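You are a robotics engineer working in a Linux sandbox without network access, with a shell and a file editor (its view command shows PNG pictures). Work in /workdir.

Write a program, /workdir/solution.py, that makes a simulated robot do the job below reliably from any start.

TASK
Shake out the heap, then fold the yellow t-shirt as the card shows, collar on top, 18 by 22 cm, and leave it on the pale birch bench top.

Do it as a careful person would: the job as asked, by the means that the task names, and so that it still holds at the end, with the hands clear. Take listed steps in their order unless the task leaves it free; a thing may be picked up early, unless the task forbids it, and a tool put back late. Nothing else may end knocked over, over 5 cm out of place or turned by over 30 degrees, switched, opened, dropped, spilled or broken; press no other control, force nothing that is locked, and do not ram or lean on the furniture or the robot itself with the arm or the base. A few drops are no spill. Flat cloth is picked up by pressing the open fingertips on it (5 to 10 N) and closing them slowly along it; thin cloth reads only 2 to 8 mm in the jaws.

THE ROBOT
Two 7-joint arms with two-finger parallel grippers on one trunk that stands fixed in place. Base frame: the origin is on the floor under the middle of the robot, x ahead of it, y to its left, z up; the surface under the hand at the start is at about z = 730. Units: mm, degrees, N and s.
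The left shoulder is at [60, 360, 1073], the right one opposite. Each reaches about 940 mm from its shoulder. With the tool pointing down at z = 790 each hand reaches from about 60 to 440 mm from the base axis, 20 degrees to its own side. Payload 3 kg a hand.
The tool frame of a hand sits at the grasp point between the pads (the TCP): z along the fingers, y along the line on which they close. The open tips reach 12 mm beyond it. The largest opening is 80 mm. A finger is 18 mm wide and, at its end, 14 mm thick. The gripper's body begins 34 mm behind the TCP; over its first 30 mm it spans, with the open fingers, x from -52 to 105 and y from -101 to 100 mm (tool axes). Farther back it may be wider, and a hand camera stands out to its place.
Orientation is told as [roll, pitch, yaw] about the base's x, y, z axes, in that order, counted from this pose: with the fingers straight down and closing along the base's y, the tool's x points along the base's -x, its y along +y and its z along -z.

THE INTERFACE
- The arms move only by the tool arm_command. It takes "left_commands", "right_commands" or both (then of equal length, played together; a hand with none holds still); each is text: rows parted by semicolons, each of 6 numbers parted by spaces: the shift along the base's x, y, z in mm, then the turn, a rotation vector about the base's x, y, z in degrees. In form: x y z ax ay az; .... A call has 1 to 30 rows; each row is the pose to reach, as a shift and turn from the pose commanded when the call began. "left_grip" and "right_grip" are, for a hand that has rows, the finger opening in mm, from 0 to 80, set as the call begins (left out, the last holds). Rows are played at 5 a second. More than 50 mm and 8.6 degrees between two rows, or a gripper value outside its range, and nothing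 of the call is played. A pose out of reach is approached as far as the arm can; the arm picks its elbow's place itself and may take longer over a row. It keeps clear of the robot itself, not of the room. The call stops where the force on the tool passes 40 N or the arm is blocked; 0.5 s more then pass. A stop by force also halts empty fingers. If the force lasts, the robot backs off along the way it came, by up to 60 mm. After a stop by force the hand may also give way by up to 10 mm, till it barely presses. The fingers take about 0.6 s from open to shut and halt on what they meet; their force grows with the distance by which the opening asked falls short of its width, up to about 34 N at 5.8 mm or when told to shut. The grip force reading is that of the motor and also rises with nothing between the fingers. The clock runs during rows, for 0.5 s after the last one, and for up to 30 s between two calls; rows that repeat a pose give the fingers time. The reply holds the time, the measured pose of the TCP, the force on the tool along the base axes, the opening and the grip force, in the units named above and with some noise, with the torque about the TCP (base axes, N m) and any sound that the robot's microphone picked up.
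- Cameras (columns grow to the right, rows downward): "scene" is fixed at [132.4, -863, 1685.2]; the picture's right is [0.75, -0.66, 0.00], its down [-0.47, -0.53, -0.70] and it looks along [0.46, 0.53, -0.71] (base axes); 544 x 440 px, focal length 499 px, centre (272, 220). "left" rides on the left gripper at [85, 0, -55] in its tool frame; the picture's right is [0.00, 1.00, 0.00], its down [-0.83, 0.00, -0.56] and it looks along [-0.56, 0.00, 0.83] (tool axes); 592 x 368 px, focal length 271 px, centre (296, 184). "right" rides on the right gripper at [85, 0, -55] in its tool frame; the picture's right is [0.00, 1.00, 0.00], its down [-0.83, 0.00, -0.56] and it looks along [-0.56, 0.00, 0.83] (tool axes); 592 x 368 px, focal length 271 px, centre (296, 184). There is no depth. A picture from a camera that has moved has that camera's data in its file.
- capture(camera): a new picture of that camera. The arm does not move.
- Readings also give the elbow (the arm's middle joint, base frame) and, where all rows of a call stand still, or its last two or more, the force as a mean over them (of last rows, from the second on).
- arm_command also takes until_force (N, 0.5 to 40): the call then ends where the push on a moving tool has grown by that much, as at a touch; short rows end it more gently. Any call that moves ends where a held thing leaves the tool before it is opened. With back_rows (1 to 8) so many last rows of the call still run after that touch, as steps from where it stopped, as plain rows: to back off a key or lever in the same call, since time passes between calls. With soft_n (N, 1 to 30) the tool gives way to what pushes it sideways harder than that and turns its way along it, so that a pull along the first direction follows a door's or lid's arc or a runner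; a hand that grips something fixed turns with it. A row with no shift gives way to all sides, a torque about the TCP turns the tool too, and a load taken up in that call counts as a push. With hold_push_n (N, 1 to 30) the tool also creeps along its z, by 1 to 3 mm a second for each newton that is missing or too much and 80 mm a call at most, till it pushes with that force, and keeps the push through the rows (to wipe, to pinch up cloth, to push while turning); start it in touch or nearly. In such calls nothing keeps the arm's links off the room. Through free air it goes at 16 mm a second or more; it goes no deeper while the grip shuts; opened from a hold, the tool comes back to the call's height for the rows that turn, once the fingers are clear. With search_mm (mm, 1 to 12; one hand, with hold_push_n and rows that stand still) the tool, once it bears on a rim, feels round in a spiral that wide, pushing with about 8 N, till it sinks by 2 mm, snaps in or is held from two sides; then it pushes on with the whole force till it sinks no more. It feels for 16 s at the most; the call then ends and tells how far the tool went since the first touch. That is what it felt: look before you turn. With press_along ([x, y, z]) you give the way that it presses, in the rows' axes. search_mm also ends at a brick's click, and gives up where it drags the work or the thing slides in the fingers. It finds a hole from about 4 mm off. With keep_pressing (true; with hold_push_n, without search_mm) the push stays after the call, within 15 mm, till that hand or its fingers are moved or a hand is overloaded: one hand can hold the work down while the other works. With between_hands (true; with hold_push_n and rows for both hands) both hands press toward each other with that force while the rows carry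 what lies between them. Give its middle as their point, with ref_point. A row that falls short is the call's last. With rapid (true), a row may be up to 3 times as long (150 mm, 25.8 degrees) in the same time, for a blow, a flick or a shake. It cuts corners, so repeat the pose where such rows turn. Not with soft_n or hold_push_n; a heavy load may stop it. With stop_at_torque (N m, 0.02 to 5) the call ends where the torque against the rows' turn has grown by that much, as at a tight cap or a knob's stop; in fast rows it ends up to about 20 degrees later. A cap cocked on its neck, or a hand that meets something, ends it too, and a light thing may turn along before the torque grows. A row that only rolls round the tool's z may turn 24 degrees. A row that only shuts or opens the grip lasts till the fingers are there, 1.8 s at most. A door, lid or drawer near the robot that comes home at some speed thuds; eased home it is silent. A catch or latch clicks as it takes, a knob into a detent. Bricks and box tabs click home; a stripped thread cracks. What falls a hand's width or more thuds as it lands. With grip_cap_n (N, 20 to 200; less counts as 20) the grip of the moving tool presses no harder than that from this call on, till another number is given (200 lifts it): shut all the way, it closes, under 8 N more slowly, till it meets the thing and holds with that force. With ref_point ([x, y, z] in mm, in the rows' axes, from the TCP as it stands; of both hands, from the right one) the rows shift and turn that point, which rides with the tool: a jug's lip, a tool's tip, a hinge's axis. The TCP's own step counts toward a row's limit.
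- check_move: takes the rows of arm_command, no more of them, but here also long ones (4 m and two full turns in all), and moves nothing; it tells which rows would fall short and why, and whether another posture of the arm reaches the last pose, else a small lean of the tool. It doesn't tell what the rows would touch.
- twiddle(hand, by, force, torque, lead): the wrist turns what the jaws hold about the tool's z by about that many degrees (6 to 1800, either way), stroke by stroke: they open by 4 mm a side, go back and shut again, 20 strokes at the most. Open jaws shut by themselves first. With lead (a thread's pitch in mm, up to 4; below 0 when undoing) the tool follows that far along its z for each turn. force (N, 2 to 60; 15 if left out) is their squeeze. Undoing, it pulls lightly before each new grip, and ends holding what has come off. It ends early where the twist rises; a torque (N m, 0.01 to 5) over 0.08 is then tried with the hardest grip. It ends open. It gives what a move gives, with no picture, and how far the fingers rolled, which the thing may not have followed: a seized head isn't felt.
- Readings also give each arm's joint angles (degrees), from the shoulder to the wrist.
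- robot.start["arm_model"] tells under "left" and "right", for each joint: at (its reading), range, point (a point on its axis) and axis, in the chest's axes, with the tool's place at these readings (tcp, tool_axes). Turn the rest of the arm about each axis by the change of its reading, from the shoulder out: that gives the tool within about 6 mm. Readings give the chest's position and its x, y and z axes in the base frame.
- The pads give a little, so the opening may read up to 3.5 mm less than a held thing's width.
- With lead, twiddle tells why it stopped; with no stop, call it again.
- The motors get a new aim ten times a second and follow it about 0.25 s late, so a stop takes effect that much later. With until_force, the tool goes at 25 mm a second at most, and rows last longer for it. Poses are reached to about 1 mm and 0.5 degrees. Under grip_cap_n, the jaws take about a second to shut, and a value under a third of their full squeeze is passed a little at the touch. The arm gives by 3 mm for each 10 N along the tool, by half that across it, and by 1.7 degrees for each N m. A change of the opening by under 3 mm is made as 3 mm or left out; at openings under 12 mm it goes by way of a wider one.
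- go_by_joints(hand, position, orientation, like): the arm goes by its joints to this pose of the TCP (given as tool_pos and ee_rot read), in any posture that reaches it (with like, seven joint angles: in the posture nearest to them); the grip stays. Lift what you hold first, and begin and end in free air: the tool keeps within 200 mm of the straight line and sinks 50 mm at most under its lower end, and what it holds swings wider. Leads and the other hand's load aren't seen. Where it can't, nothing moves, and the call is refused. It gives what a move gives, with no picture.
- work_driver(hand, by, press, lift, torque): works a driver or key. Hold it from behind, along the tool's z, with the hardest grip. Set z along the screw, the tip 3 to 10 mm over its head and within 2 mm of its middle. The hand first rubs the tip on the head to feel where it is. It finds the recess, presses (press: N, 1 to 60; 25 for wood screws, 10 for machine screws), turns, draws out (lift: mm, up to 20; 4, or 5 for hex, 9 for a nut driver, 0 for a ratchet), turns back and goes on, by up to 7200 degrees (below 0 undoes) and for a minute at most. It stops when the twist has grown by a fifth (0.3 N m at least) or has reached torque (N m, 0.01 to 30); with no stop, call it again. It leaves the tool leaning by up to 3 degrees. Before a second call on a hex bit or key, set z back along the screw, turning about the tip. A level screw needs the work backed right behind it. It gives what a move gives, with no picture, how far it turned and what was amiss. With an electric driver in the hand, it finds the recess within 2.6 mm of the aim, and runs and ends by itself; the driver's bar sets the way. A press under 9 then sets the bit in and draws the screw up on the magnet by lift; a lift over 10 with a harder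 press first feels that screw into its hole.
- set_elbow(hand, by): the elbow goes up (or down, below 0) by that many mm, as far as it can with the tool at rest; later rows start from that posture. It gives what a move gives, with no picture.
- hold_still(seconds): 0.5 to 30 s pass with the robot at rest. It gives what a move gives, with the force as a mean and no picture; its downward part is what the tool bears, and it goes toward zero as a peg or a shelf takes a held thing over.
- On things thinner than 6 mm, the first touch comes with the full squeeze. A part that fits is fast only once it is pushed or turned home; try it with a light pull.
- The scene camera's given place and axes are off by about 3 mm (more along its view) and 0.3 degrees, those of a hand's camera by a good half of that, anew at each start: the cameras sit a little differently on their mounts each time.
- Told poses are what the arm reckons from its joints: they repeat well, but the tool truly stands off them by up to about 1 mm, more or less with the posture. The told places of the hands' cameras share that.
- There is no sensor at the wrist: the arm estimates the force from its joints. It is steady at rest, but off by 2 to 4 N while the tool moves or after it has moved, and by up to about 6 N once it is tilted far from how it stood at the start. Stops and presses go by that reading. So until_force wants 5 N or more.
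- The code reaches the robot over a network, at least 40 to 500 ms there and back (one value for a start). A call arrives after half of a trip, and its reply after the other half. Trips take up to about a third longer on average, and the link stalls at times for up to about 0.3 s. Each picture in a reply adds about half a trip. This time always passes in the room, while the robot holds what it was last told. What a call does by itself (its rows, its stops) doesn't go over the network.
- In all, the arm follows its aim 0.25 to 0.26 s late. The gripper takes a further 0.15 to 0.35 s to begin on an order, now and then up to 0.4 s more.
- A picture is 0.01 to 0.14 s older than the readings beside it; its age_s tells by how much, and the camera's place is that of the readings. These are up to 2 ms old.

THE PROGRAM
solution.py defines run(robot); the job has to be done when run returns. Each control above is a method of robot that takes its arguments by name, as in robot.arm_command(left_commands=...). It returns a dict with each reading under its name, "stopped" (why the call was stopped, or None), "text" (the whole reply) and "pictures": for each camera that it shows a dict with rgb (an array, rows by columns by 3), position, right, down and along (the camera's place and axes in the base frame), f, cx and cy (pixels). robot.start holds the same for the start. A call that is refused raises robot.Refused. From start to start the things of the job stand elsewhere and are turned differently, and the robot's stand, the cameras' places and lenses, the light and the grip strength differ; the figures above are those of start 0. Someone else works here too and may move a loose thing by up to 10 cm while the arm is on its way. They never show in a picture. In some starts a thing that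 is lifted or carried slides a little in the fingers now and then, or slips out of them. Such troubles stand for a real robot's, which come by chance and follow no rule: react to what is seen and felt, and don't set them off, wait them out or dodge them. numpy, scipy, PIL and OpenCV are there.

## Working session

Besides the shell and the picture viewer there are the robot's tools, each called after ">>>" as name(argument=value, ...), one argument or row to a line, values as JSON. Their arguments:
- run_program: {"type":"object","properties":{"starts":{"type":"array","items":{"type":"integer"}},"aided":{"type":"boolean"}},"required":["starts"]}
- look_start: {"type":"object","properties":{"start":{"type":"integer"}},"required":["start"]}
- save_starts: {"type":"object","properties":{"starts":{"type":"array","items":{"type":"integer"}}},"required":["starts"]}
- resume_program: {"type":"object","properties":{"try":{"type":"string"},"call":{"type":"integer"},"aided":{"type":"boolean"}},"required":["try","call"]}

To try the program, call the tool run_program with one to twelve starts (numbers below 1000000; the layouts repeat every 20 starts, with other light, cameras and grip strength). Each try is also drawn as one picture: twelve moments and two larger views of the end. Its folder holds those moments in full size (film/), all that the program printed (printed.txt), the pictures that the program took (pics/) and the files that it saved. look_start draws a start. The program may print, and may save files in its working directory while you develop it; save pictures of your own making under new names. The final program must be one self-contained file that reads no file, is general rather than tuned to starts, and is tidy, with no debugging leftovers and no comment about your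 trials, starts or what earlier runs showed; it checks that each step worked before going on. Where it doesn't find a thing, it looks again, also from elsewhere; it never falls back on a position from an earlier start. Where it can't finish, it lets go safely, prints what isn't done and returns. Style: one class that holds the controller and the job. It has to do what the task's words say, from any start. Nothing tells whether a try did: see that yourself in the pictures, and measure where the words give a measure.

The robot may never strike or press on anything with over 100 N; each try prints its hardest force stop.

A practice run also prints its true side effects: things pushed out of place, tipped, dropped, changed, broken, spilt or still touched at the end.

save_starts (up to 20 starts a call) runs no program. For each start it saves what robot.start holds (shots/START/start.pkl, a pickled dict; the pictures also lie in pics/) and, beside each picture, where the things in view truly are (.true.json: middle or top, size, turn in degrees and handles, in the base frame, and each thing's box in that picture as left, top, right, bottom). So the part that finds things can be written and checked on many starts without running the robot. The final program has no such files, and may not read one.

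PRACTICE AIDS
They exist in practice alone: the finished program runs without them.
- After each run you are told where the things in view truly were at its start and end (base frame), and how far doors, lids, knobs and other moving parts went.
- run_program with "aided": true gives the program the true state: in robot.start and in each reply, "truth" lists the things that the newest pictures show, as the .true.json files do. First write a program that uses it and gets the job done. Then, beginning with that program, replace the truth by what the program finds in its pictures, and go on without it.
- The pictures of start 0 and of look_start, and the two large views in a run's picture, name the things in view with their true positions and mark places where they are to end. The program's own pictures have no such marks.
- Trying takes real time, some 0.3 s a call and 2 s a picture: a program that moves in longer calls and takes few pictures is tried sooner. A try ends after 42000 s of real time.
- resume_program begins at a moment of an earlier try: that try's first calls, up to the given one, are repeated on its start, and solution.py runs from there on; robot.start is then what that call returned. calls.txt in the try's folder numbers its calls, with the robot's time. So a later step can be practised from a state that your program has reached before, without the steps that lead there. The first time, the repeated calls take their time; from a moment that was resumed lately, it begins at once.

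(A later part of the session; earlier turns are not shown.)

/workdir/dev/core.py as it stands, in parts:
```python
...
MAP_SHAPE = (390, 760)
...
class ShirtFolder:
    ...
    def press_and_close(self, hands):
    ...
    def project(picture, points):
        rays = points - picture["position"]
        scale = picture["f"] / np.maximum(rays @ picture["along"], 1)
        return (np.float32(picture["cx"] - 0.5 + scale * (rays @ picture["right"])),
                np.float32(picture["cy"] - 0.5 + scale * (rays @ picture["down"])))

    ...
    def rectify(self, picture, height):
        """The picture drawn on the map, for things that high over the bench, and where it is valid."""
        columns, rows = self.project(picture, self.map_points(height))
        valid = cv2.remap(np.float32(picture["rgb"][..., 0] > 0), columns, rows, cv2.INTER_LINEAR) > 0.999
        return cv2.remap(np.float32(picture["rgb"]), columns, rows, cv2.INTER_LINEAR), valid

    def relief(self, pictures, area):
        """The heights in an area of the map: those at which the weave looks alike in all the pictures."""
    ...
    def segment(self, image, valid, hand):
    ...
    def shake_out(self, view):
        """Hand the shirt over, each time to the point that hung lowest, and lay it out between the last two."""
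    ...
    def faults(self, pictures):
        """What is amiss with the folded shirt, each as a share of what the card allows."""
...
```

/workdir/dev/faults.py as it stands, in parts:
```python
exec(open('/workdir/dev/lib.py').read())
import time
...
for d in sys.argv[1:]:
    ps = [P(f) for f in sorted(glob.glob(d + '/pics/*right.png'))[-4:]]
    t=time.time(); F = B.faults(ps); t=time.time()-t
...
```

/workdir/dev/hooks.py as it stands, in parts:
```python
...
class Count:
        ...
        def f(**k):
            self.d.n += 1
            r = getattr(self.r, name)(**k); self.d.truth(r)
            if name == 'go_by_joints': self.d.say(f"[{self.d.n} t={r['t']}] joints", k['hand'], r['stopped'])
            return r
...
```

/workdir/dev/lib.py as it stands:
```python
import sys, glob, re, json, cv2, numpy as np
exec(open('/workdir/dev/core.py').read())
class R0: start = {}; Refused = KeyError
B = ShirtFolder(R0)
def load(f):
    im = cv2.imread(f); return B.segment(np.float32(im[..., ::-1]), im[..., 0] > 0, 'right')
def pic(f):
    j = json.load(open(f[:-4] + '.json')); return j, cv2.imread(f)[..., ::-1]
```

View /workdir/tmp/a.png

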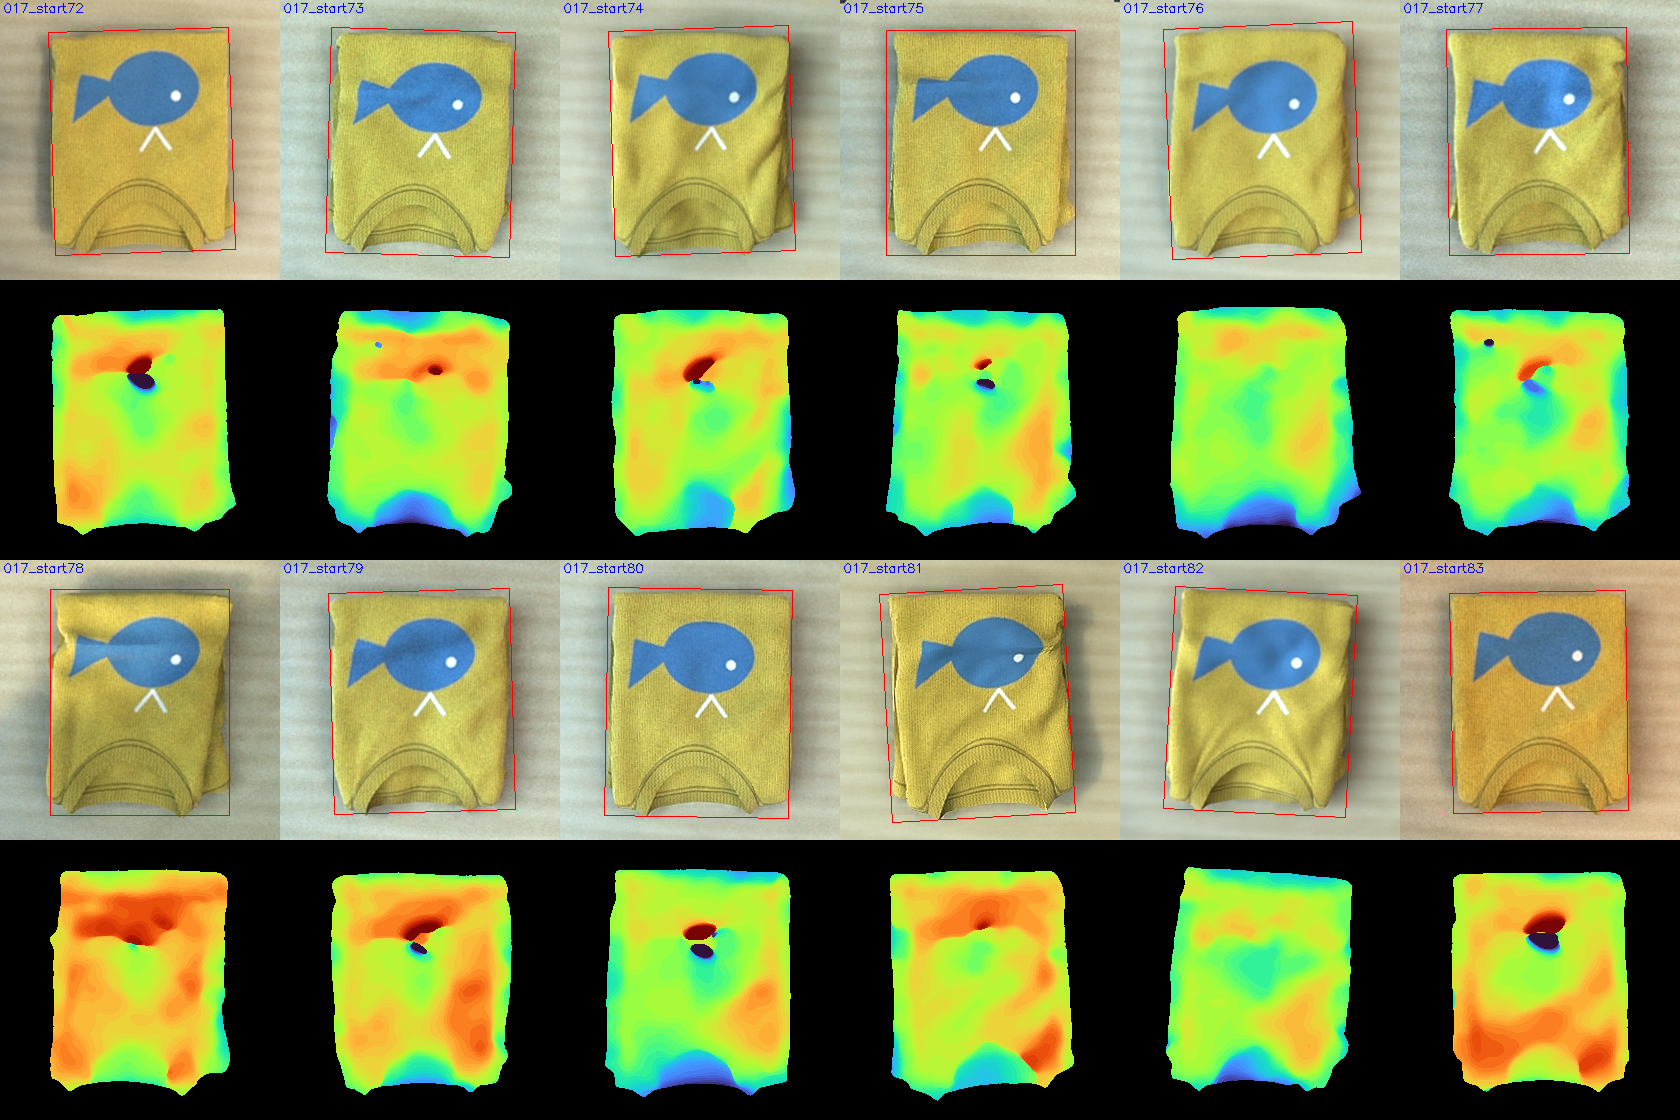

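```bash
cd /workdir; for s in 73 79 80; do grep -B3 -E "FINAL" runs/017_start$s/log.txt | grep -E "LOOK|FINAL" | cut -c1-40; done; grep -E "FIT|SLEEVES|MISHAP|FLAT" runs/017_start79/log.txt | cut -c1-100 | sed -n 7,70p; grep -B4 -A3 "MISHAP 70" runs/017_start81/log.txt | cut -c1-230; cat dev/fitpics.sh
```

```text
  LOOK 462 top 764.0 open 0.25 [[399, -4
  FINAL [0.08 0.41 0.35 0.3  0.82]
  LOOK 661 top 765.0 open 0.25 [[416, -3
  FINAL [0.06 0.46 0.29 0.39 0.53]
  LOOK 148 top 766.0 open 0.26 [[408, -5
  FINAL [0.24 0.16 0.47 0.3  0.88]
  LOOK 605 top 763.0 open 0.25 [[407, -3
  FINAL [0.12 0.64 0.18 0.42 0.53]
  LOOK 221 top 766.0 open 0.27 [[401, -7
  FINAL [0.48 0.2  0.29 0.27 1.06]
  LOOK 416 top 763.0 open 0.26 [[408, -5
  FINAL [0.11 0.21 1.06 0.36 0.35]
  LOOK 606 top 764.0 open 0.26 [[405, -3
  FINAL [0.11 0.31 0.18 0.18 0.53]
  FIT 84 0.052 0.052 motif False
  FLAT L 438 w [320 323 323 321 321] u -240 245 [288. -15.] 2.0 o083.png
  SLEEVES True o083.png 242 243 438
  MISHAP 148 there is a hump
  FIT 157 1.089 1 motif True
  MISHAP 168 the arms would come too close to each other
  FIT 177 1.025 1 motif True
  FIT 213 0.094 1 motif True
  FIT 249 0.452 1 motif False
  FIT 286 0.102 1 motif False
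  FIT 323 0.069 1 motif False
  FIT 359 0.073 1 motif False
  FIT 396 0.107 1 motif False
  FIT 412 0.076 1 motif False
  FIT 426 0.11 0.11 motif True
  MISHAP 434 the left hand holds no cloth
  FIT 443 0.302 1 motif False
  FIT 479 0.054 1 motif False
  FIT 493 0.051 0.051 motif False
  FLAT L 440 w [320 317 318 320 318] u -239 249 [279.   5.] 0.9 o492.png
  SLEEVES True o492.png 243 245 439
  FIT 507 0.064 0.064 motif False
  FLAT L 434 w [317 315 314 315 312] u -214 246 [282.   5.] -1.9 o506.png
  SLEEVES False o506.png 243 218 434
  MISHAP 516 the shirt would not lie open
  FIT 525 0.054 0.054 motif False
  FLAT L 430 w [321 321 321 320 320] u -235 250 [288.   9.] -2.0 o524.png
  SLEEVES True o524.png 244 241 430
  FIT 539 0.051 0.051 motif False
  FLAT L 430 w [323 321 321 321 323] u -243 250 [289.   4.] -1.3 o538.png
  SLEEVES True o538.png 247 245 430
[68 1160s t=125.5] press_and_close<pinch  | l [497,150,746] [0,0,-90] F6.1 w25.2 e[271,274,1307] j3=3 j7=-59 | r [504,-135,749] [0,0,90] F7.2 w26.0 e[272,-270,1305] j3=4 j7=-57
[69 1282s t=131.2] press_and_close<pinch  | l [497,150,746] [0,0,-90] F6.8 w3.6 e[271,275,1307] j3=4 j7=-59 | r [504,-135,748] [0,0,90] F6.6 w7.6 e[272,-270,1304] j3=4 j7=-57
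[70 1306s t=132.6] carry<hang STOP | l [603,150,930] [0,0,-89] F-0.7 w3.4 e[219,310,1354] j3=8 j7=-66 SHORT305 | r [605,-141,932] [0,0,90] F1.4 w0.0 e[223,-309,1351] j3=9 j7=-66 SHORT302
     NOTE ['stopped in row 4 (right hand): the held thing left the tool; the commanded pose is now the measured one']
  MISHAP 70 a move was stopped: stopped in row 4 (right hand): the held thing left the tool; the commanded pose is now the measured one
[71 t=134.7] joints right None
[72 1352s t=136.7] trail<release  | l [490,0,1353] [0,0,-60] F-2.3 w3.4 e[163,284,1373] j3=17 j7=-19 | r [440,-385,973] [0,0,30] F3.6 w0.0 e[26,-366,1398] j3=-4 j7=-32
[73 1377s t=139.9] shake<trail  | l [490,1,1353] [0,0,-60] F-2.0 w3.4 e[163,285,1374] j3=18 j7=-19
#!/bin/bash
# fitpics.sh RUN cols starts... : maps at each FIT, one row a start
R=$1; C=$2; shift; shift
python3 - $R $C "$@" <<'P'
import sys,subprocess,cv2,numpy as np
R,C=sys.argv[1],int(sys.argv[2]); F=[]
cv2.imwrite('/workdir/tmp/0.png',np.zeros((390,760,3),'u1'))
for s in sys.argv[3:]:
    d=f'runs/{R}_start{s}'; L=[l.split() for l in open(d+'/log.txt') if 'FIT' in l]
    print(s,' | '.join(' '.join(l[1:4]) for l in L))
    f=[f'{d}/o{int(l[1])-1:03d}.png' for l in L][1:]; F+=f+['tmp/0.png']*(-len(f)%C)
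subprocess.run(['python3','dev/mont.py',str(C),str(min(1700//C,230)),'crop=150,10,570,385']+F)
P
```

```bash
cd /workdir; dev/fitpics.sh 017 11 79 73 78 80 72 | cut -c1-400
```

```text
79 5 1.605 1 | 40 0.059 1 | 56 0.037 1 | 70 0.071 0.071 | 84 0.052 0.052 | 157 1.089 1 | 177 1.025 1 | 213 0.094 1 | 249 0.452 1 | 286 0.102 1 | 323 0.069 1 | 359 0.073 1 | 396 0.107 1 | 412 0.076 1 | 426 0.11 0.11 | 443 0.302 1 | 479 0.054 1 | 493 0.051 0.051 | 507 0.064 0.064 | 525 0.054 0.054 | 539 0.051 0.051
73 5 1.605 1 | 41 0.398 1 | 77 0.059 1 | 93 0.08 1 | 107 0.108 0.108 | 121 0.058 0.058 | 135 0.051 0.051 | 172 0.153 1 | 208 0.069 1 | 244 0.073 1 | 281 0.277 1 | 318 0.079 1 | 354 0.095 1 | 370 0.058 1 | 384 0.069 0.069 | 398 0.054 0.054 | 471 1.136 1 | 490 1.134 1 | 526 0.051 1 | 540 0.143 0.143 | 569 0.137 0.137 | 583 0.052 0.052 | 597 0.047 0.047
78 5 1.586 1 | 41 0.057 1 | 57 0.046 1 | 71 0.08 0.08 | 106 0.061 0.061 | 120 0.048 0.048 | 134 0.049 0.049 | 148 0.045 0.045 | 171 0.029 1 | 222 0.069 1 | 259 0.108 1 | 275 0.073 1 | 289 0.067 0.067 | 303 0.062 0.062 | 376 1.085 1 | 396 1.079 1 | 433 0.122 1 | 449 0.117 1 | 463 0.071 0.071 | 493 0.073 0.073 | 507 0.042 0.042
80 5 1.629 1 | 40 0.084 1 | 56 0.059 1 | 70 0.125 0.125 | 84 0.122 0.122 | 98 0.107 0.107 | 112 0.103 0.103 | 127 0.068 1 | 141 0.075 0.075 | 155 0.063 0.063 | 230 1.053 1 | 250 0.918 1 | 286 0.141 1 | 323 0.073 1 | 337 0.067 0.067 | 351 0.057 0.057 | 425 1.074 1 | 462 0.131 1 | 498 0.094 1 | 514 0.164 1 | 528 0.061 0.061 | 542 0.056 0.056
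72 5 1.643 1 | 40 0.071 1 | 56 0.071 1 | 70 0.154 0.154 | 100 0.117 0.117 | 120 0.129 0.129 | 134 0.091 0.091 | 148 0.062 0.062 | 163 0.05 1 | 177 0.043 0.043 | 191 0.049 0.049 | 265 1.068 1 | 286 1.003 1 | 322 0.147 1 | 338 0.089 1 | 352 0.051 0.051 | 381 0.04 0.04 | 395 0.039 0.039
```

View /workdir/tmp/a.png

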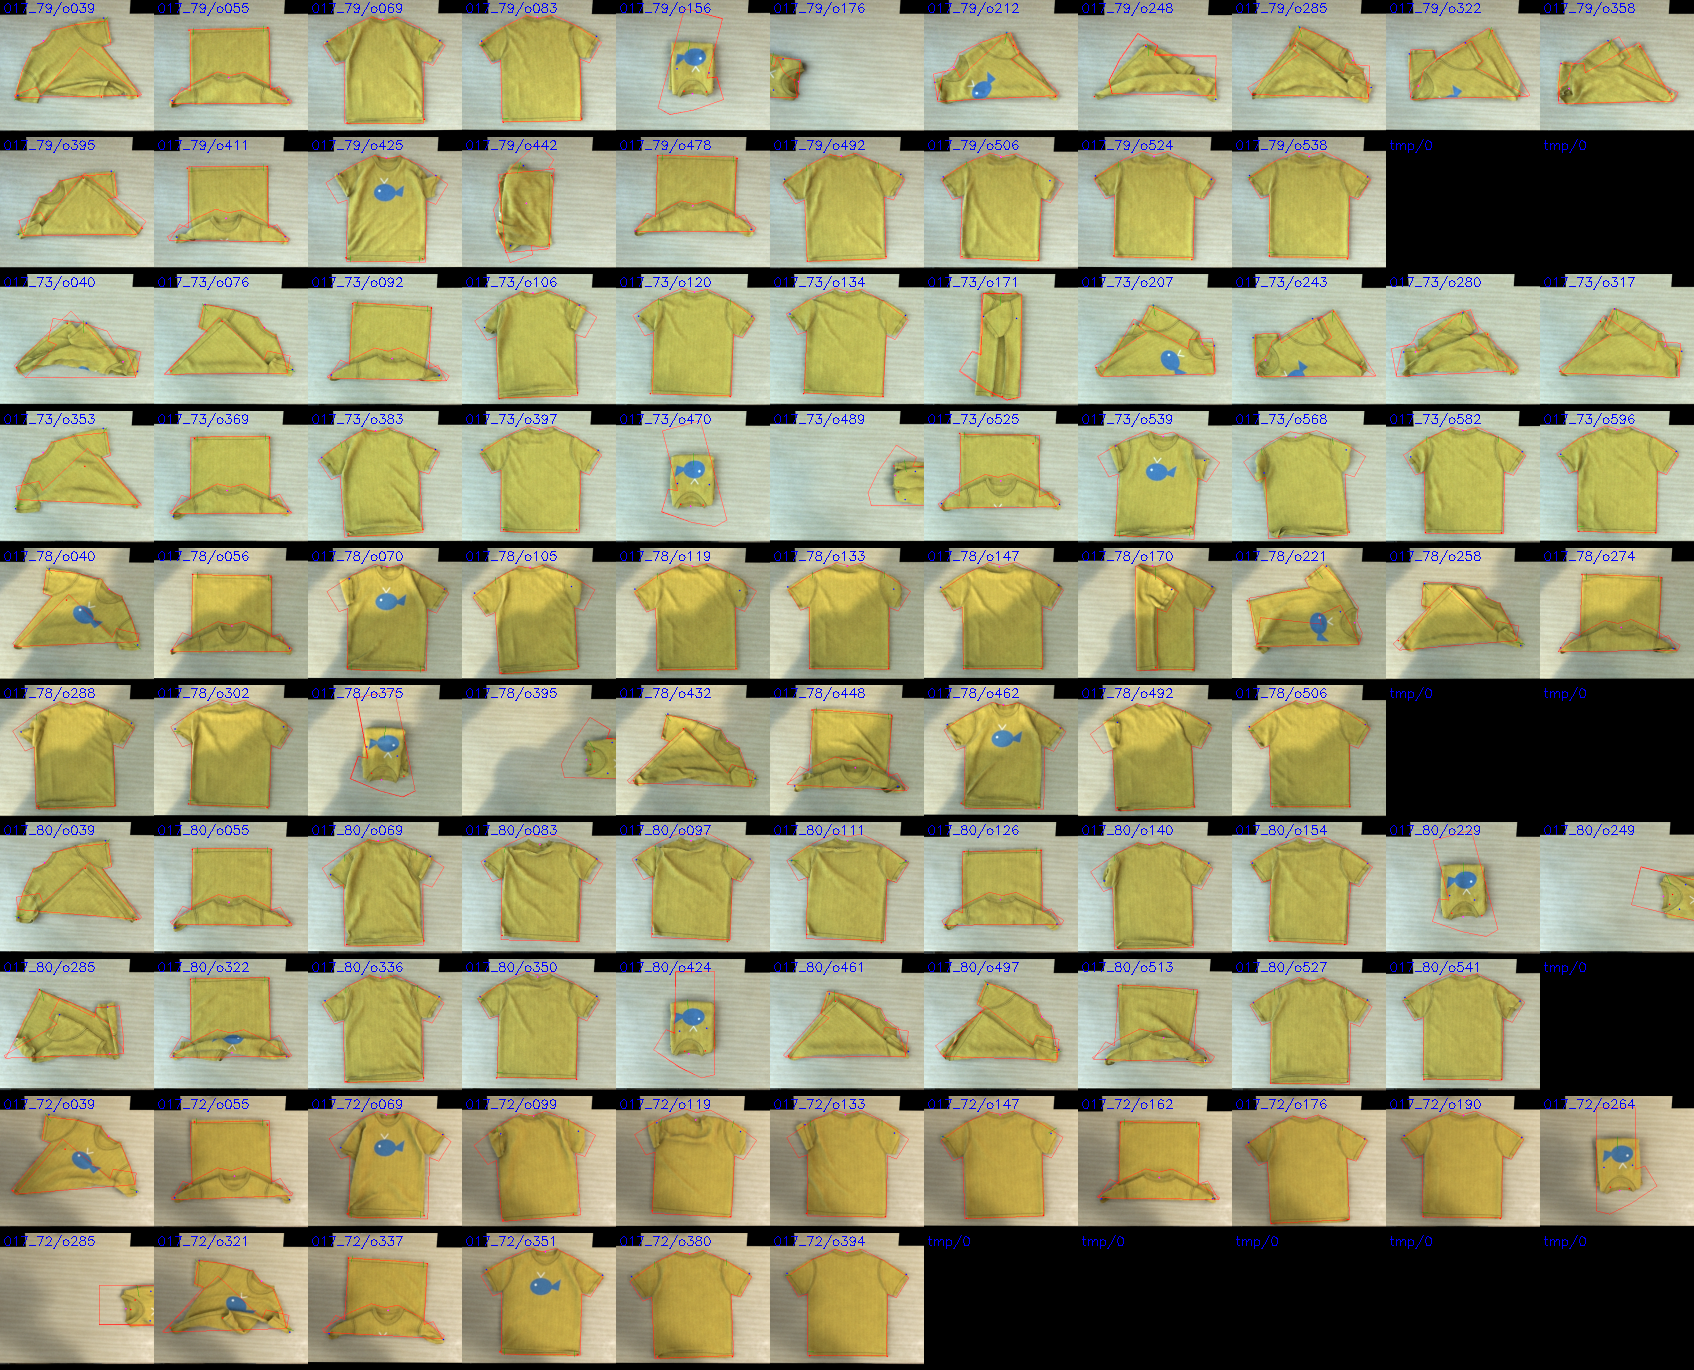

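```bash
cd /workdir; ls runs/017_start79/pics | sed -n 28,44p | grep png | tr '\n' ' '; cat > dev/humps.py <<'E'
exec(open('/workdir/dev/lib.py').read())
def P(f):
    j, rgb = pic(f); return dict({k: np.array(v) for k, v in j.items()}, rgb=np.maximum(rgb, 1))
out=[]
for d in sys.argv[1:]:
    fs = sorted(glob.glob(d + '/pics/*right.png'))
    z = [abs(json.load(open(f[:-4]+'.json'))['position'][2]-1060)<8 for f in fs]
    for i in range(len(fs)-3):
        if not all(z[i:i+4]): continue
        ps=[P(f) for f in fs[i:i+4]]
        F = B.faults(ps); im,valid=B.rectify(ps[-1], 12)
        view = B.segment(im,valid, 'right'); area=ndimage.binary_erosion(view.cloth, iterations=6)
        Z=np.zeros(MAP_SHAPE); Z[area]=B.relief(ps, area)
        r,c=np.int32(np.argwhere(area).mean(0)); w=np.s_[r-90:r+90,c-80:c+80]
        im=np.uint8(np.clip(im[w]*215/np.percentile(im[w],97),0,255))[...,::-1].copy()
        cv2.putText(im, d[-3:]+' '+' '.join(f'{v*10:.0f}' for v in F.values()), (3, 10), 0, .4, (255, 0, 0), 1)
        print(d[5:], np.round(list(F.values()),2), np.median(Z[area]), Z.max())
        out.append(np.vstack([im, cv2.applyColorMap(np.uint8(np.clip(Z[w] * 255 / 45, 0, 255)), cv2.COLORMAP_TURBO)]))
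k = min(10, len(out)); out += [out[0] * 0] * (-len(out) % k)
cv2.imwrite('/workdir/tmp/a.png', np.vstack([np.hstack(out[i:i + k]) for i in range(0, len(out), k)]))
E
python3 dev/humps.py runs/017_start* | awk '{print}' | grep -E "73|79|80|78"
```

```text
075_left.png 076_right.png 088_right.png 092_left.png 093_right.png 105_right.png 110_right.png 111_left.png 122_right.png 017_start73 [0.   0.41 0.41 0.27 0.82] 27.0 41.0
017_start73 [0.   0.42 0.24 0.38 0.53] 25.0 34.0
017_start78 [0.72 0.09 0.88 1.15 0.59] 32.0 42.0
017_start78 [0.08 0.27 0.59 0.76 0.59] 30.0 40.0
017_start79 [0.3  0.14 0.41 0.33 0.88] 26.0 41.0
017_start79 [0.11 0.55 0.12 0.42 0.53] 29.0 38.0
017_start80 [0.5  0.12 0.29 0.28 1.06] 25.0 43.0
017_start80 [0.2  0.17 1.12 0.42 0.41] 24.0 31.0
017_start80 [0.2  0.29 0.12 0.2  0.53] 23.0 32.0
```

View /workdir/tmp/a.png

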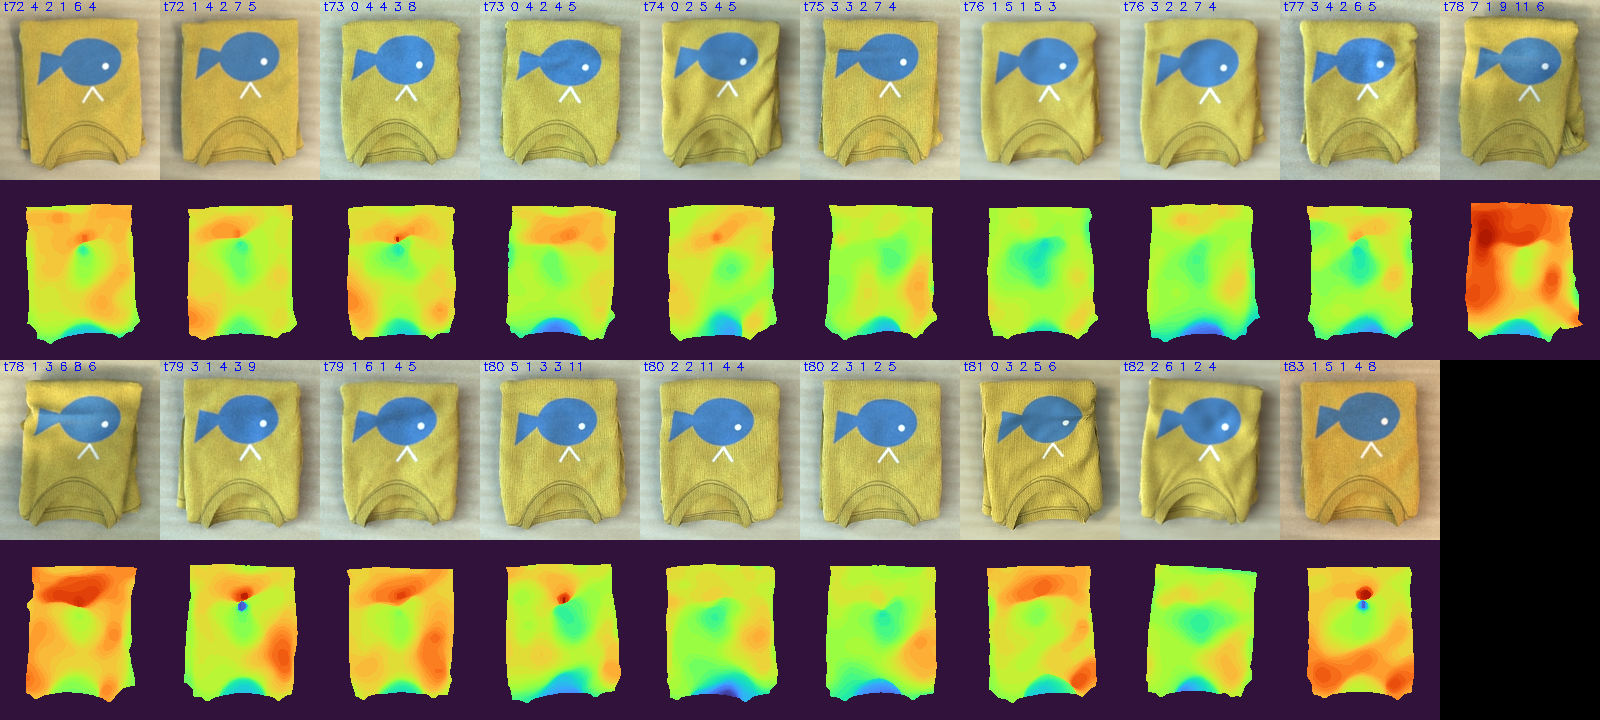

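```bash
cd /workdir; python3 - <<'E'
import glob,re,json,numpy as np
D=[]
for f in glob.glob('runs/01[5-7]_*/log.txt'):
    L=open(f).read().split('\n'); hold=None
    for l in L:
        m=re.search(r'\] trail<shake_out.*?\| (\w) (\[.*?\])',l)
        if m and abs(abs(json.loads(m.group(2))[1])-370)<8 and l.count('|')==1: hold=np.array(json.loads(m.group(2)))
        m=re.search(r'\] press_and_close.*?\| (\w) (\[.*?\])',l)
        if 'MISHAP' in l: hold=None
        if m and hold is not None: D.append(np.linalg.norm((np.array(json.loads(m.group(2)))-hold)[:2])); hold=None
print(len(D), np.sort(D)[:14].round(), np.median(D))
E
grep -h -o "GAP-\?[0-9]*" runs/017_*/log.txt | sort | uniq -c | sort -k2.4n | head -8; grep -h "GAP[12][0-9] " runs/017_*/log.txt | cut -c1-60 | awk '{print $4,$5}' | sort | uniq -c; grep -h SHORT runs/017_*/log.txt | awk '{print $4}' | sort | uniq -c; grep -c RETRY runs/017_*/log.txt | cut -d: -f2 | tr '\n' ' '; grep -B4 "MISHAP 434" runs/017_start79/log.txt | cut -c1-220; awk 'length>120{print FILENAME": "FNR": "length}' dev/core.py
```

```text
136 [223. 227. 277. 296. 297. 299. 300. 304. 304. 305. 307. 308. 308. 308.] 444.4937414515034
      1 GAP-12
      1 GAP-20
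      1 GAP-22
      1 GAP-23
      1 GAP23
      1 GAP43
      1 GAP46
      1 GAP47
      1 carry<turn_over GAP25
      2 carry<turn_over GAP26
      2 carry<turn_over GAP29
      1 fold_hem<work GAP24
      2 fold_hem<work GAP29
      1 let_go<fold_hem GAP27
      1 let_go<fold_hem GAP29
      1 let_go<turn_over GAP24
      1 let_go<turn_over GAP25
      1 let_go<turn_over GAP27
      2 let_go<turn_over GAP29
      1 pinch<pinch GAP23
      2 pinch<pinch GAP24
      1 pinch<pinch GAP25
      2 pinch<pinch GAP26
      6 pinch<pinch GAP27
      2 pinch<pinch GAP28
      1 pinch<pinch GAP29
      2 press_and_close<pinch GAP25
      2 press_and_close<pinch GAP26
      2 press_and_close<pinch GAP27
      2 press_and_close<pinch GAP28
      5 press_and_close<pinch GAP29
      1 swing<fold_hem GAP25
      1 swing<fold_hem GAP29
      1 carry<hang
1 0 0 0 0 0 3 0 0 1 1 0 [431 5924s t=825.7] press_and_close<pinch  | l [285,141,745] [0,0,-91] F5.8 w25.9 e[194,231,1342] j3=-6 j7=-34 | r [287,-141,745] [0,0,89] F6.4 w26.1 e[196,-234,1342] j3=-6 j7=-31
[432 5931s t=826.9] press_and_close<pinch  | l [285,141,745] [0,0,-91] F8.0 w1.6 e[195,233,1342] j3=-5 j7=-34 | r [288,-140,745] [0,0,89] F6.4 w2.8 e[197,-234,1342] j3=-6 j7=-31
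[433 5971s t=833.6] carry<change_hands  | l [340,98,1104] [0,0,0] F1.2 w0.1 e[-80,325,1366] j3=34 j7=25 | r [620,96,1102] [0,0,180] F-2.0 w2.6 e[267,-230,1289] j3=22 j7=-135
[434 5988s t=836.7] carry<change_hands  | l [339,-50,748] [0,0,0] F1.7 w0.1 e[270,234,1289] j3=27 j7=88 | r [621,-50,748] [0,0,-180] F-0.8 w2.6 e[329,-269,1234] j3=15 j7=-139
  MISHAP 434 the left hand holds no cloth
dev/core.py: 368: 127
```

```bash
cd /workdir; python3 - <<'E'
import glob,re,json,numpy as np
W=[]
for f in glob.glob('runs/01[5-7]_*/log.txt'):
    L=[l for l in open(f).read().split('\n') if l.startswith('[')]
    for a,b in zip(L,L[1:]):
        if 'press_and_close' in a and 'press_and_close' not in b:
            nxt=dict(re.findall(r'\| (\w) .*? w([\d.]+)',b))
            for h,w in re.findall(r'\| (\w) .*? w([\d.]+)',a): W.append((float(w),nxt.get(h),b.split()[3][:12]))
W.sort(key=lambda x:x[0]); print(len(W), [w for w in W if 0.6<w[0]<2.3], np.percentile([w[0] for w in W],[5,25,50,75,95]))
E
```

```text
993 [(1.0, '0.8', 'pinch<pinch'), (1.2, '1.2', 'pinch<pinch'), (1.2, '1.2', 'pinch<pinch'), (1.5, None, 'pinch<pinch'), (1.6, '1.6', 'swing<fold_s'), (1.6, '1.6', 'carry<hang'), (1.6, '1.6', 'carry<hang'), (1.6, '1.6', 'carry<hang'), (1.6, '1.6', 'swing<fold_s'), (1.6, '1.6', 'trail<shake_'), (1.6, None, 'let_go<shake'), (1.6, '0.1', 'carry<change'), (1.7, '1.5', 'carry<change'), (1.7, '1.7', 'carry<hang'), (1.8, '1.8', 'carry<hang'), (1.8, '1.8', 'carry<hang'), (1.8, '1.8', 'carry<hang'), (1.8, '1.8', 'swing<fold_s'), (1.8, '1.8', 'carry<hang'), (1.8, '1.8', 'carry<hang'), (1.8, '1.8', 'carry<hang'), (1.8, None, 'let_go<shake'), (1.8, '1.8', 'swing<fold_s'), (1.8, '1.8', 'carry<hang'), (1.8, '1.8', 'swing<fold_s'), (1.8, '1.8', 'carry<change'), (1.8, '1.8', 'carry<hang'), (1.8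, None, 'let_go<shake'), (1.8, '1.8', 'drag'), (1.8, '1.8', 'carry<hang'), (1.8, '1.8', 'swing<fold_s'), (1.8, '1.8', 'carry<hang'), (1.8, '1.6', 'carry<hang'), (1.8, '1.6', 'carry<hang'), (1.8, '1.6', 'carry<hang'), (1.8, '1.8', 'carry<hang'), (1.8, '1.6', 'carry<hang'), (1.8, '1.8', 'swing<fold_s'), (1.8, '1.8', 'carry<hang'), (1.8, '1.8', 'carry<hang'), (1.8, '1.8', 'carry<hang'), (1.8, '1.6', 'carry<hang'), (1.9, '1.9', 'carry<hang'), (1.9, '1.9', 'carry<hang'), (1.9, '1.9', 'carry<hang'), (1.9, '1.9', 'swing<fold_s'), (1.9, '1.9', 'swing<fold_s'), (1.9, '1.9', 'swing<fold_s'), (1.9, '1.9', 'carry<hang'), (1.9, '1.9', 'carry<hang'), (1.9, '1.9', 'trail<shake_'), (1.9, '1.9', 'carry<hang'), (1.9, '1.9', 'carry<hang'), (1.9, '1.9', 'carry<hang'), (1.9, '1.9', 'carry<hang'), (1.9, '1.9', 'swing<fold_s'), (1.9, '1.9', 'carry<hang'), (1.9, '1.9', 'carry<hang'), (1.9, '1.9', 'swing<fold_s'), (1.9, '1.9', 'carry<hang'), (1.9, '1.9', 'carry<hang'), (1.9, '1.9', 'carry<hang'), (1.9, None, 'let_go<shake'), (1.9, '1.9', 'carry<hang'), (1.9, '1.9', 'carry<hang'), (1.9, '1.9', 'carry<hang'), (1.9, '1.9', 'carry<hang'), (1.9, '1.9', 'swing<fold_s'), (1.9, '1.9', 'swing<fold_s'), (1.9, '1.9', 'carry<hang'), (1.9, '1.9', 'carry<hang'), (1.9, '1.8', 'carry<hang'), (1.9, '1.9', 'carry<hang'), (2.0, '2.0', 'swing<fold_s'), (2.0, '2.0', 'swing<fold_s'), (2.0, '2.0', 'swing<fold_s'), (2.0, '2.0', 'swing<fold_s'), (2.0, '2.0', 'swing<fold_s'), (2.0, '2.0', 'carry<hang'), (2.0, '2.0', 'carry<hang'), (2.0, '2.0', 'swing<fold_s'), (2.0, '2.0', 'carry<hang'), (2.0, '2.0', 'carry<hang'), (2.0, '2.0', 'carry<hang'), (2.0, '2.0', 'carry<hang'), (2.0, '2.0', 'carry<hang'), (2.0, None, 'let_go<shake'), (2.0, '2.0', 'carry<hang'), (2.0, '2.0', 'carry<hang'), (2.0, '2.0', 'swing<fold_s'), (2.0, '2.0',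 'carry<hang'), (2.0, '2.0', 'carry<hang'), (2.0, '2.0', 'carry<hang'), (2.0, '2.0', 'drag'), (2.0, '2.0', 'drag'), (2.0, '2.0', 'drag'), (2.0, '2.0', 'swing<fold_s'), (2.0, '2.0', 'swing<fold_s'), (2.0, None, 'let_go<shake'), (2.0, '2.0', 'carry<hang'), (2.0, '2.0', 'carry<hang'), (2.0, '2.0', 'carry<hang'), (2.0, '2.0', 'carry<change'), (2.0, '2.0', 'carry<hang'), (2.0, '2.0', 'swing<fold_s'), (2.0, '2.0', 'swing<fold_s'), (2.0, '2.0', 'carry<hang'), (2.0, '1.9', 'carry<hang'), (2.0, None, 'let_go<shake'), (2.0, '2.0', 'swing<fold_s'), (2.1, '2.1', 'drag'), (2.1, '2.1', 'carry<hang'), (2.1, '2.1', 'carry<hang'), (2.1, '2.1', 'swing<fold_s'), (2.1, '2.1', 'carry<hang'), (2.1, '2.1', 'carry<hang'), (2.1, '2.1', 'carry<hang'), (2.1, '2.1', 'carry<hang'), (2.1, '2.1', 'swing<fold_s'), (2.1, '1.9', 'carry<hang'), (2.1, '2.1', 'carry<hang'), (2.1, '2.1', 'carry<hang'), (2.1, '1.9', 'carry<hang'), (2.1, '1.8', 'carry<hang'), (2.1, '2.1', 'carry<hang'), (2.1, '2.1', 'swing<fold_s'), (2.1, '2.1', 'carry<hang'), (2.1, '2.1', 'swing<fold_s'), (2.1, '1.8', 'carry<hang'), (2.1, '2.1', 'swing<fold_s'), (2.1, '2.1', 'carry<hang'), (2.1, '2.1', 'carry<hang'), (2.1, None, 'let_go<shake'), (2.1, '2.1', 'swing<fold_s'), (2.1, '2.1', 'carry<hang'), (2.1, '2.1', 'carry<hang'), (2.1, '2.1', 'carry<hang'), (2.1, '2.1', 'carry<hang'), (2.1, '1.8', 'carry<hang'), (2.1, '1.8', 'carry<hang'), (2.1, '2.1', 'carry<hang'), (2.1, '2.1', 'carry<hang'), (2.1, '1.9', 'carry<hang'), (2.1, '1.9', 'carry<hang'), (2.2, None, 'let_go<shake'), (2.2, '2.2', 'carry<hang'), (2.2, '2.2', 'carry<hang'), (2.2, '2.2', 'swing<fold_s'), (2.2, '2.1', 'carry<hang'), (2.2, '2.0', 'carry<hang'), (2.2, '2.2', 'carry<hang'), (2.2, '2.2', 'swing<fold_s'), (2.2, None, 'let_go<shake'), (2.2, '2.2', 'swing<fold_s'), (2.2, '2.2',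 'swing<fold_s'), (2.2, None, 'let_go<shake'), (2.2, '2.1', 'drag'), (2.2, '2.2', 'carry<hang'), (2.2, '2.2', 'swing<fold_s'), (2.2, None, 'pinch<pinch'), (2.2, None, 'let_go<shake'), (2.2, '2.2', 'carry<hang'), (2.2, '2.2', 'swing<fold_s'), (2.2, '2.2', 'swing<fold_s'), (2.2, None, 'let_go<shake'), (2.2, '1.9', 'carry<hang'), (2.2, '2.2', 'carry<hang'), (2.2, None, 'let_go<shake'), (2.2, '2.2', 'carry<hang'), (2.2, '2.2', 'carry<hang'), (2.2, '2.2', 'carry<hang'), (2.2, '2.2', 'carry<hang'), (2.2, '2.2', 'swing<fold_s'), (2.2, '2.0', 'carry<hang'), (2.2, '2.2', 'carry<hang'), (2.2, '2.2', 'swing<fold_s'), (2.2, '2.1', 'carry<hang'), (2.2, '2.2', 'carry<hang'), (2.2, '2.2', 'carry<hang'), (2.2, '2.2', 'carry<hang'), (2.2, '2.2', 'carry<hang'), (2.2, '2.2', 'swing<fold_s'), (2.2, '2.2', 'swing<fold_s'), (2.2, '2.2', 'swing<fold_s'), (2.2, '2.2', 'carry<hang'), (2.2, '2.2', 'carry<hang'), (2.2, '2.2', 'carry<hang'), (2.2, '2.2', 'carry<hang'), (2.2, '2.2', 'carry<hang'), (2.2, '2.2', 'drag'), (2.2, '2.2', 'drag'), (2.2, '2.2', 'swing<fold_s'), (2.2, '1.8', 'swing<fold_s'), (2.2, '2.2', 'carry<hang'), (2.2, '2.0', 'carry<change'), (2.2, '2.2', 'carry<hang'), (2.2, '2.2', 'carry<hang'), (2.2, '2.2', 'swing<fold_s'), (2.2, None, 'let_go<shake'), (2.2, '2.2', 'carry<hang'), (2.2, '2.2', 'swing<fold_s'), (2.2, '2.2', 'carry<hang'), (2.2, '2.2', 'carry<hang'), (2.2, '2.2', 'carry<hang'), (2.2, '2.2', 'carry<hang'), (2.2, '2.2', 'carry<hang'), (2.2, '2.2', 'swing<fold_s'), (2.2, '2.2', 'swing<fold_s'), (2.2, None, 'let_go<shake'), (2.2, '2.0', 'carry<hang'), (2.2, '2.2', 'carry<hang'), (2.2, '2.2', 'swing<fold_s'), (2.2, '2.0', 'swing<fold_s'), (2.2, None, 'let_go<shake'), (2.2, '2.2', 'carry<hang'), (2.2, '2.2', 'carry<hang'), (2.2, '2.2', 'swing<fold_s'), (2.2, '2.2', 'carry<hang'),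 (2.2, '2.2', 'carry<hang'), (2.2, '2.2', 'carry<hang'), (2.2, '2.2', 'swing<fold_s'), (2.2, None, 'pinch<pinch'), (2.2, '2.2', 'carry<hang'), (2.2, '1.9', 'swing<fold_s'), (2.2, '2.2', 'swing<fold_s'), (2.2, '2.2', 'carry<hang'), (2.2, '2.2', 'carry<hang'), (2.2, '2.2', 'carry<hang'), (2.2, '2.2', 'drag'), (2.2, '2.2', 'swing<fold_s'), (2.2, '2.2', 'swing<fold_s'), (2.2, '2.2', 'carry<hang'), (2.2, '2.2', 'swing<fold_s'), (2.2, '2.2', 'swing<fold_s'), (2.2, '2.2', 'swing<fold_s'), (2.2, '2.2', 'swing<fold_s'), (2.2, '2.2', 'carry<hang'), (2.2, '2.2', 'carry<hang'), (2.2, '2.2', 'carry<hang'), (2.2, '2.1', 'carry<hang'), (2.2, '2.2', 'carry<hang'), (2.2, '2.2', 'carry<hang'), (2.2, '2.1', 'swing<fold_s'), (2.2, '2.2', 'swing<fold_s'), (2.2, '2.2', 'swing<fold_s')] [1.86 2.2  2.6  3.1  7.  ]
```

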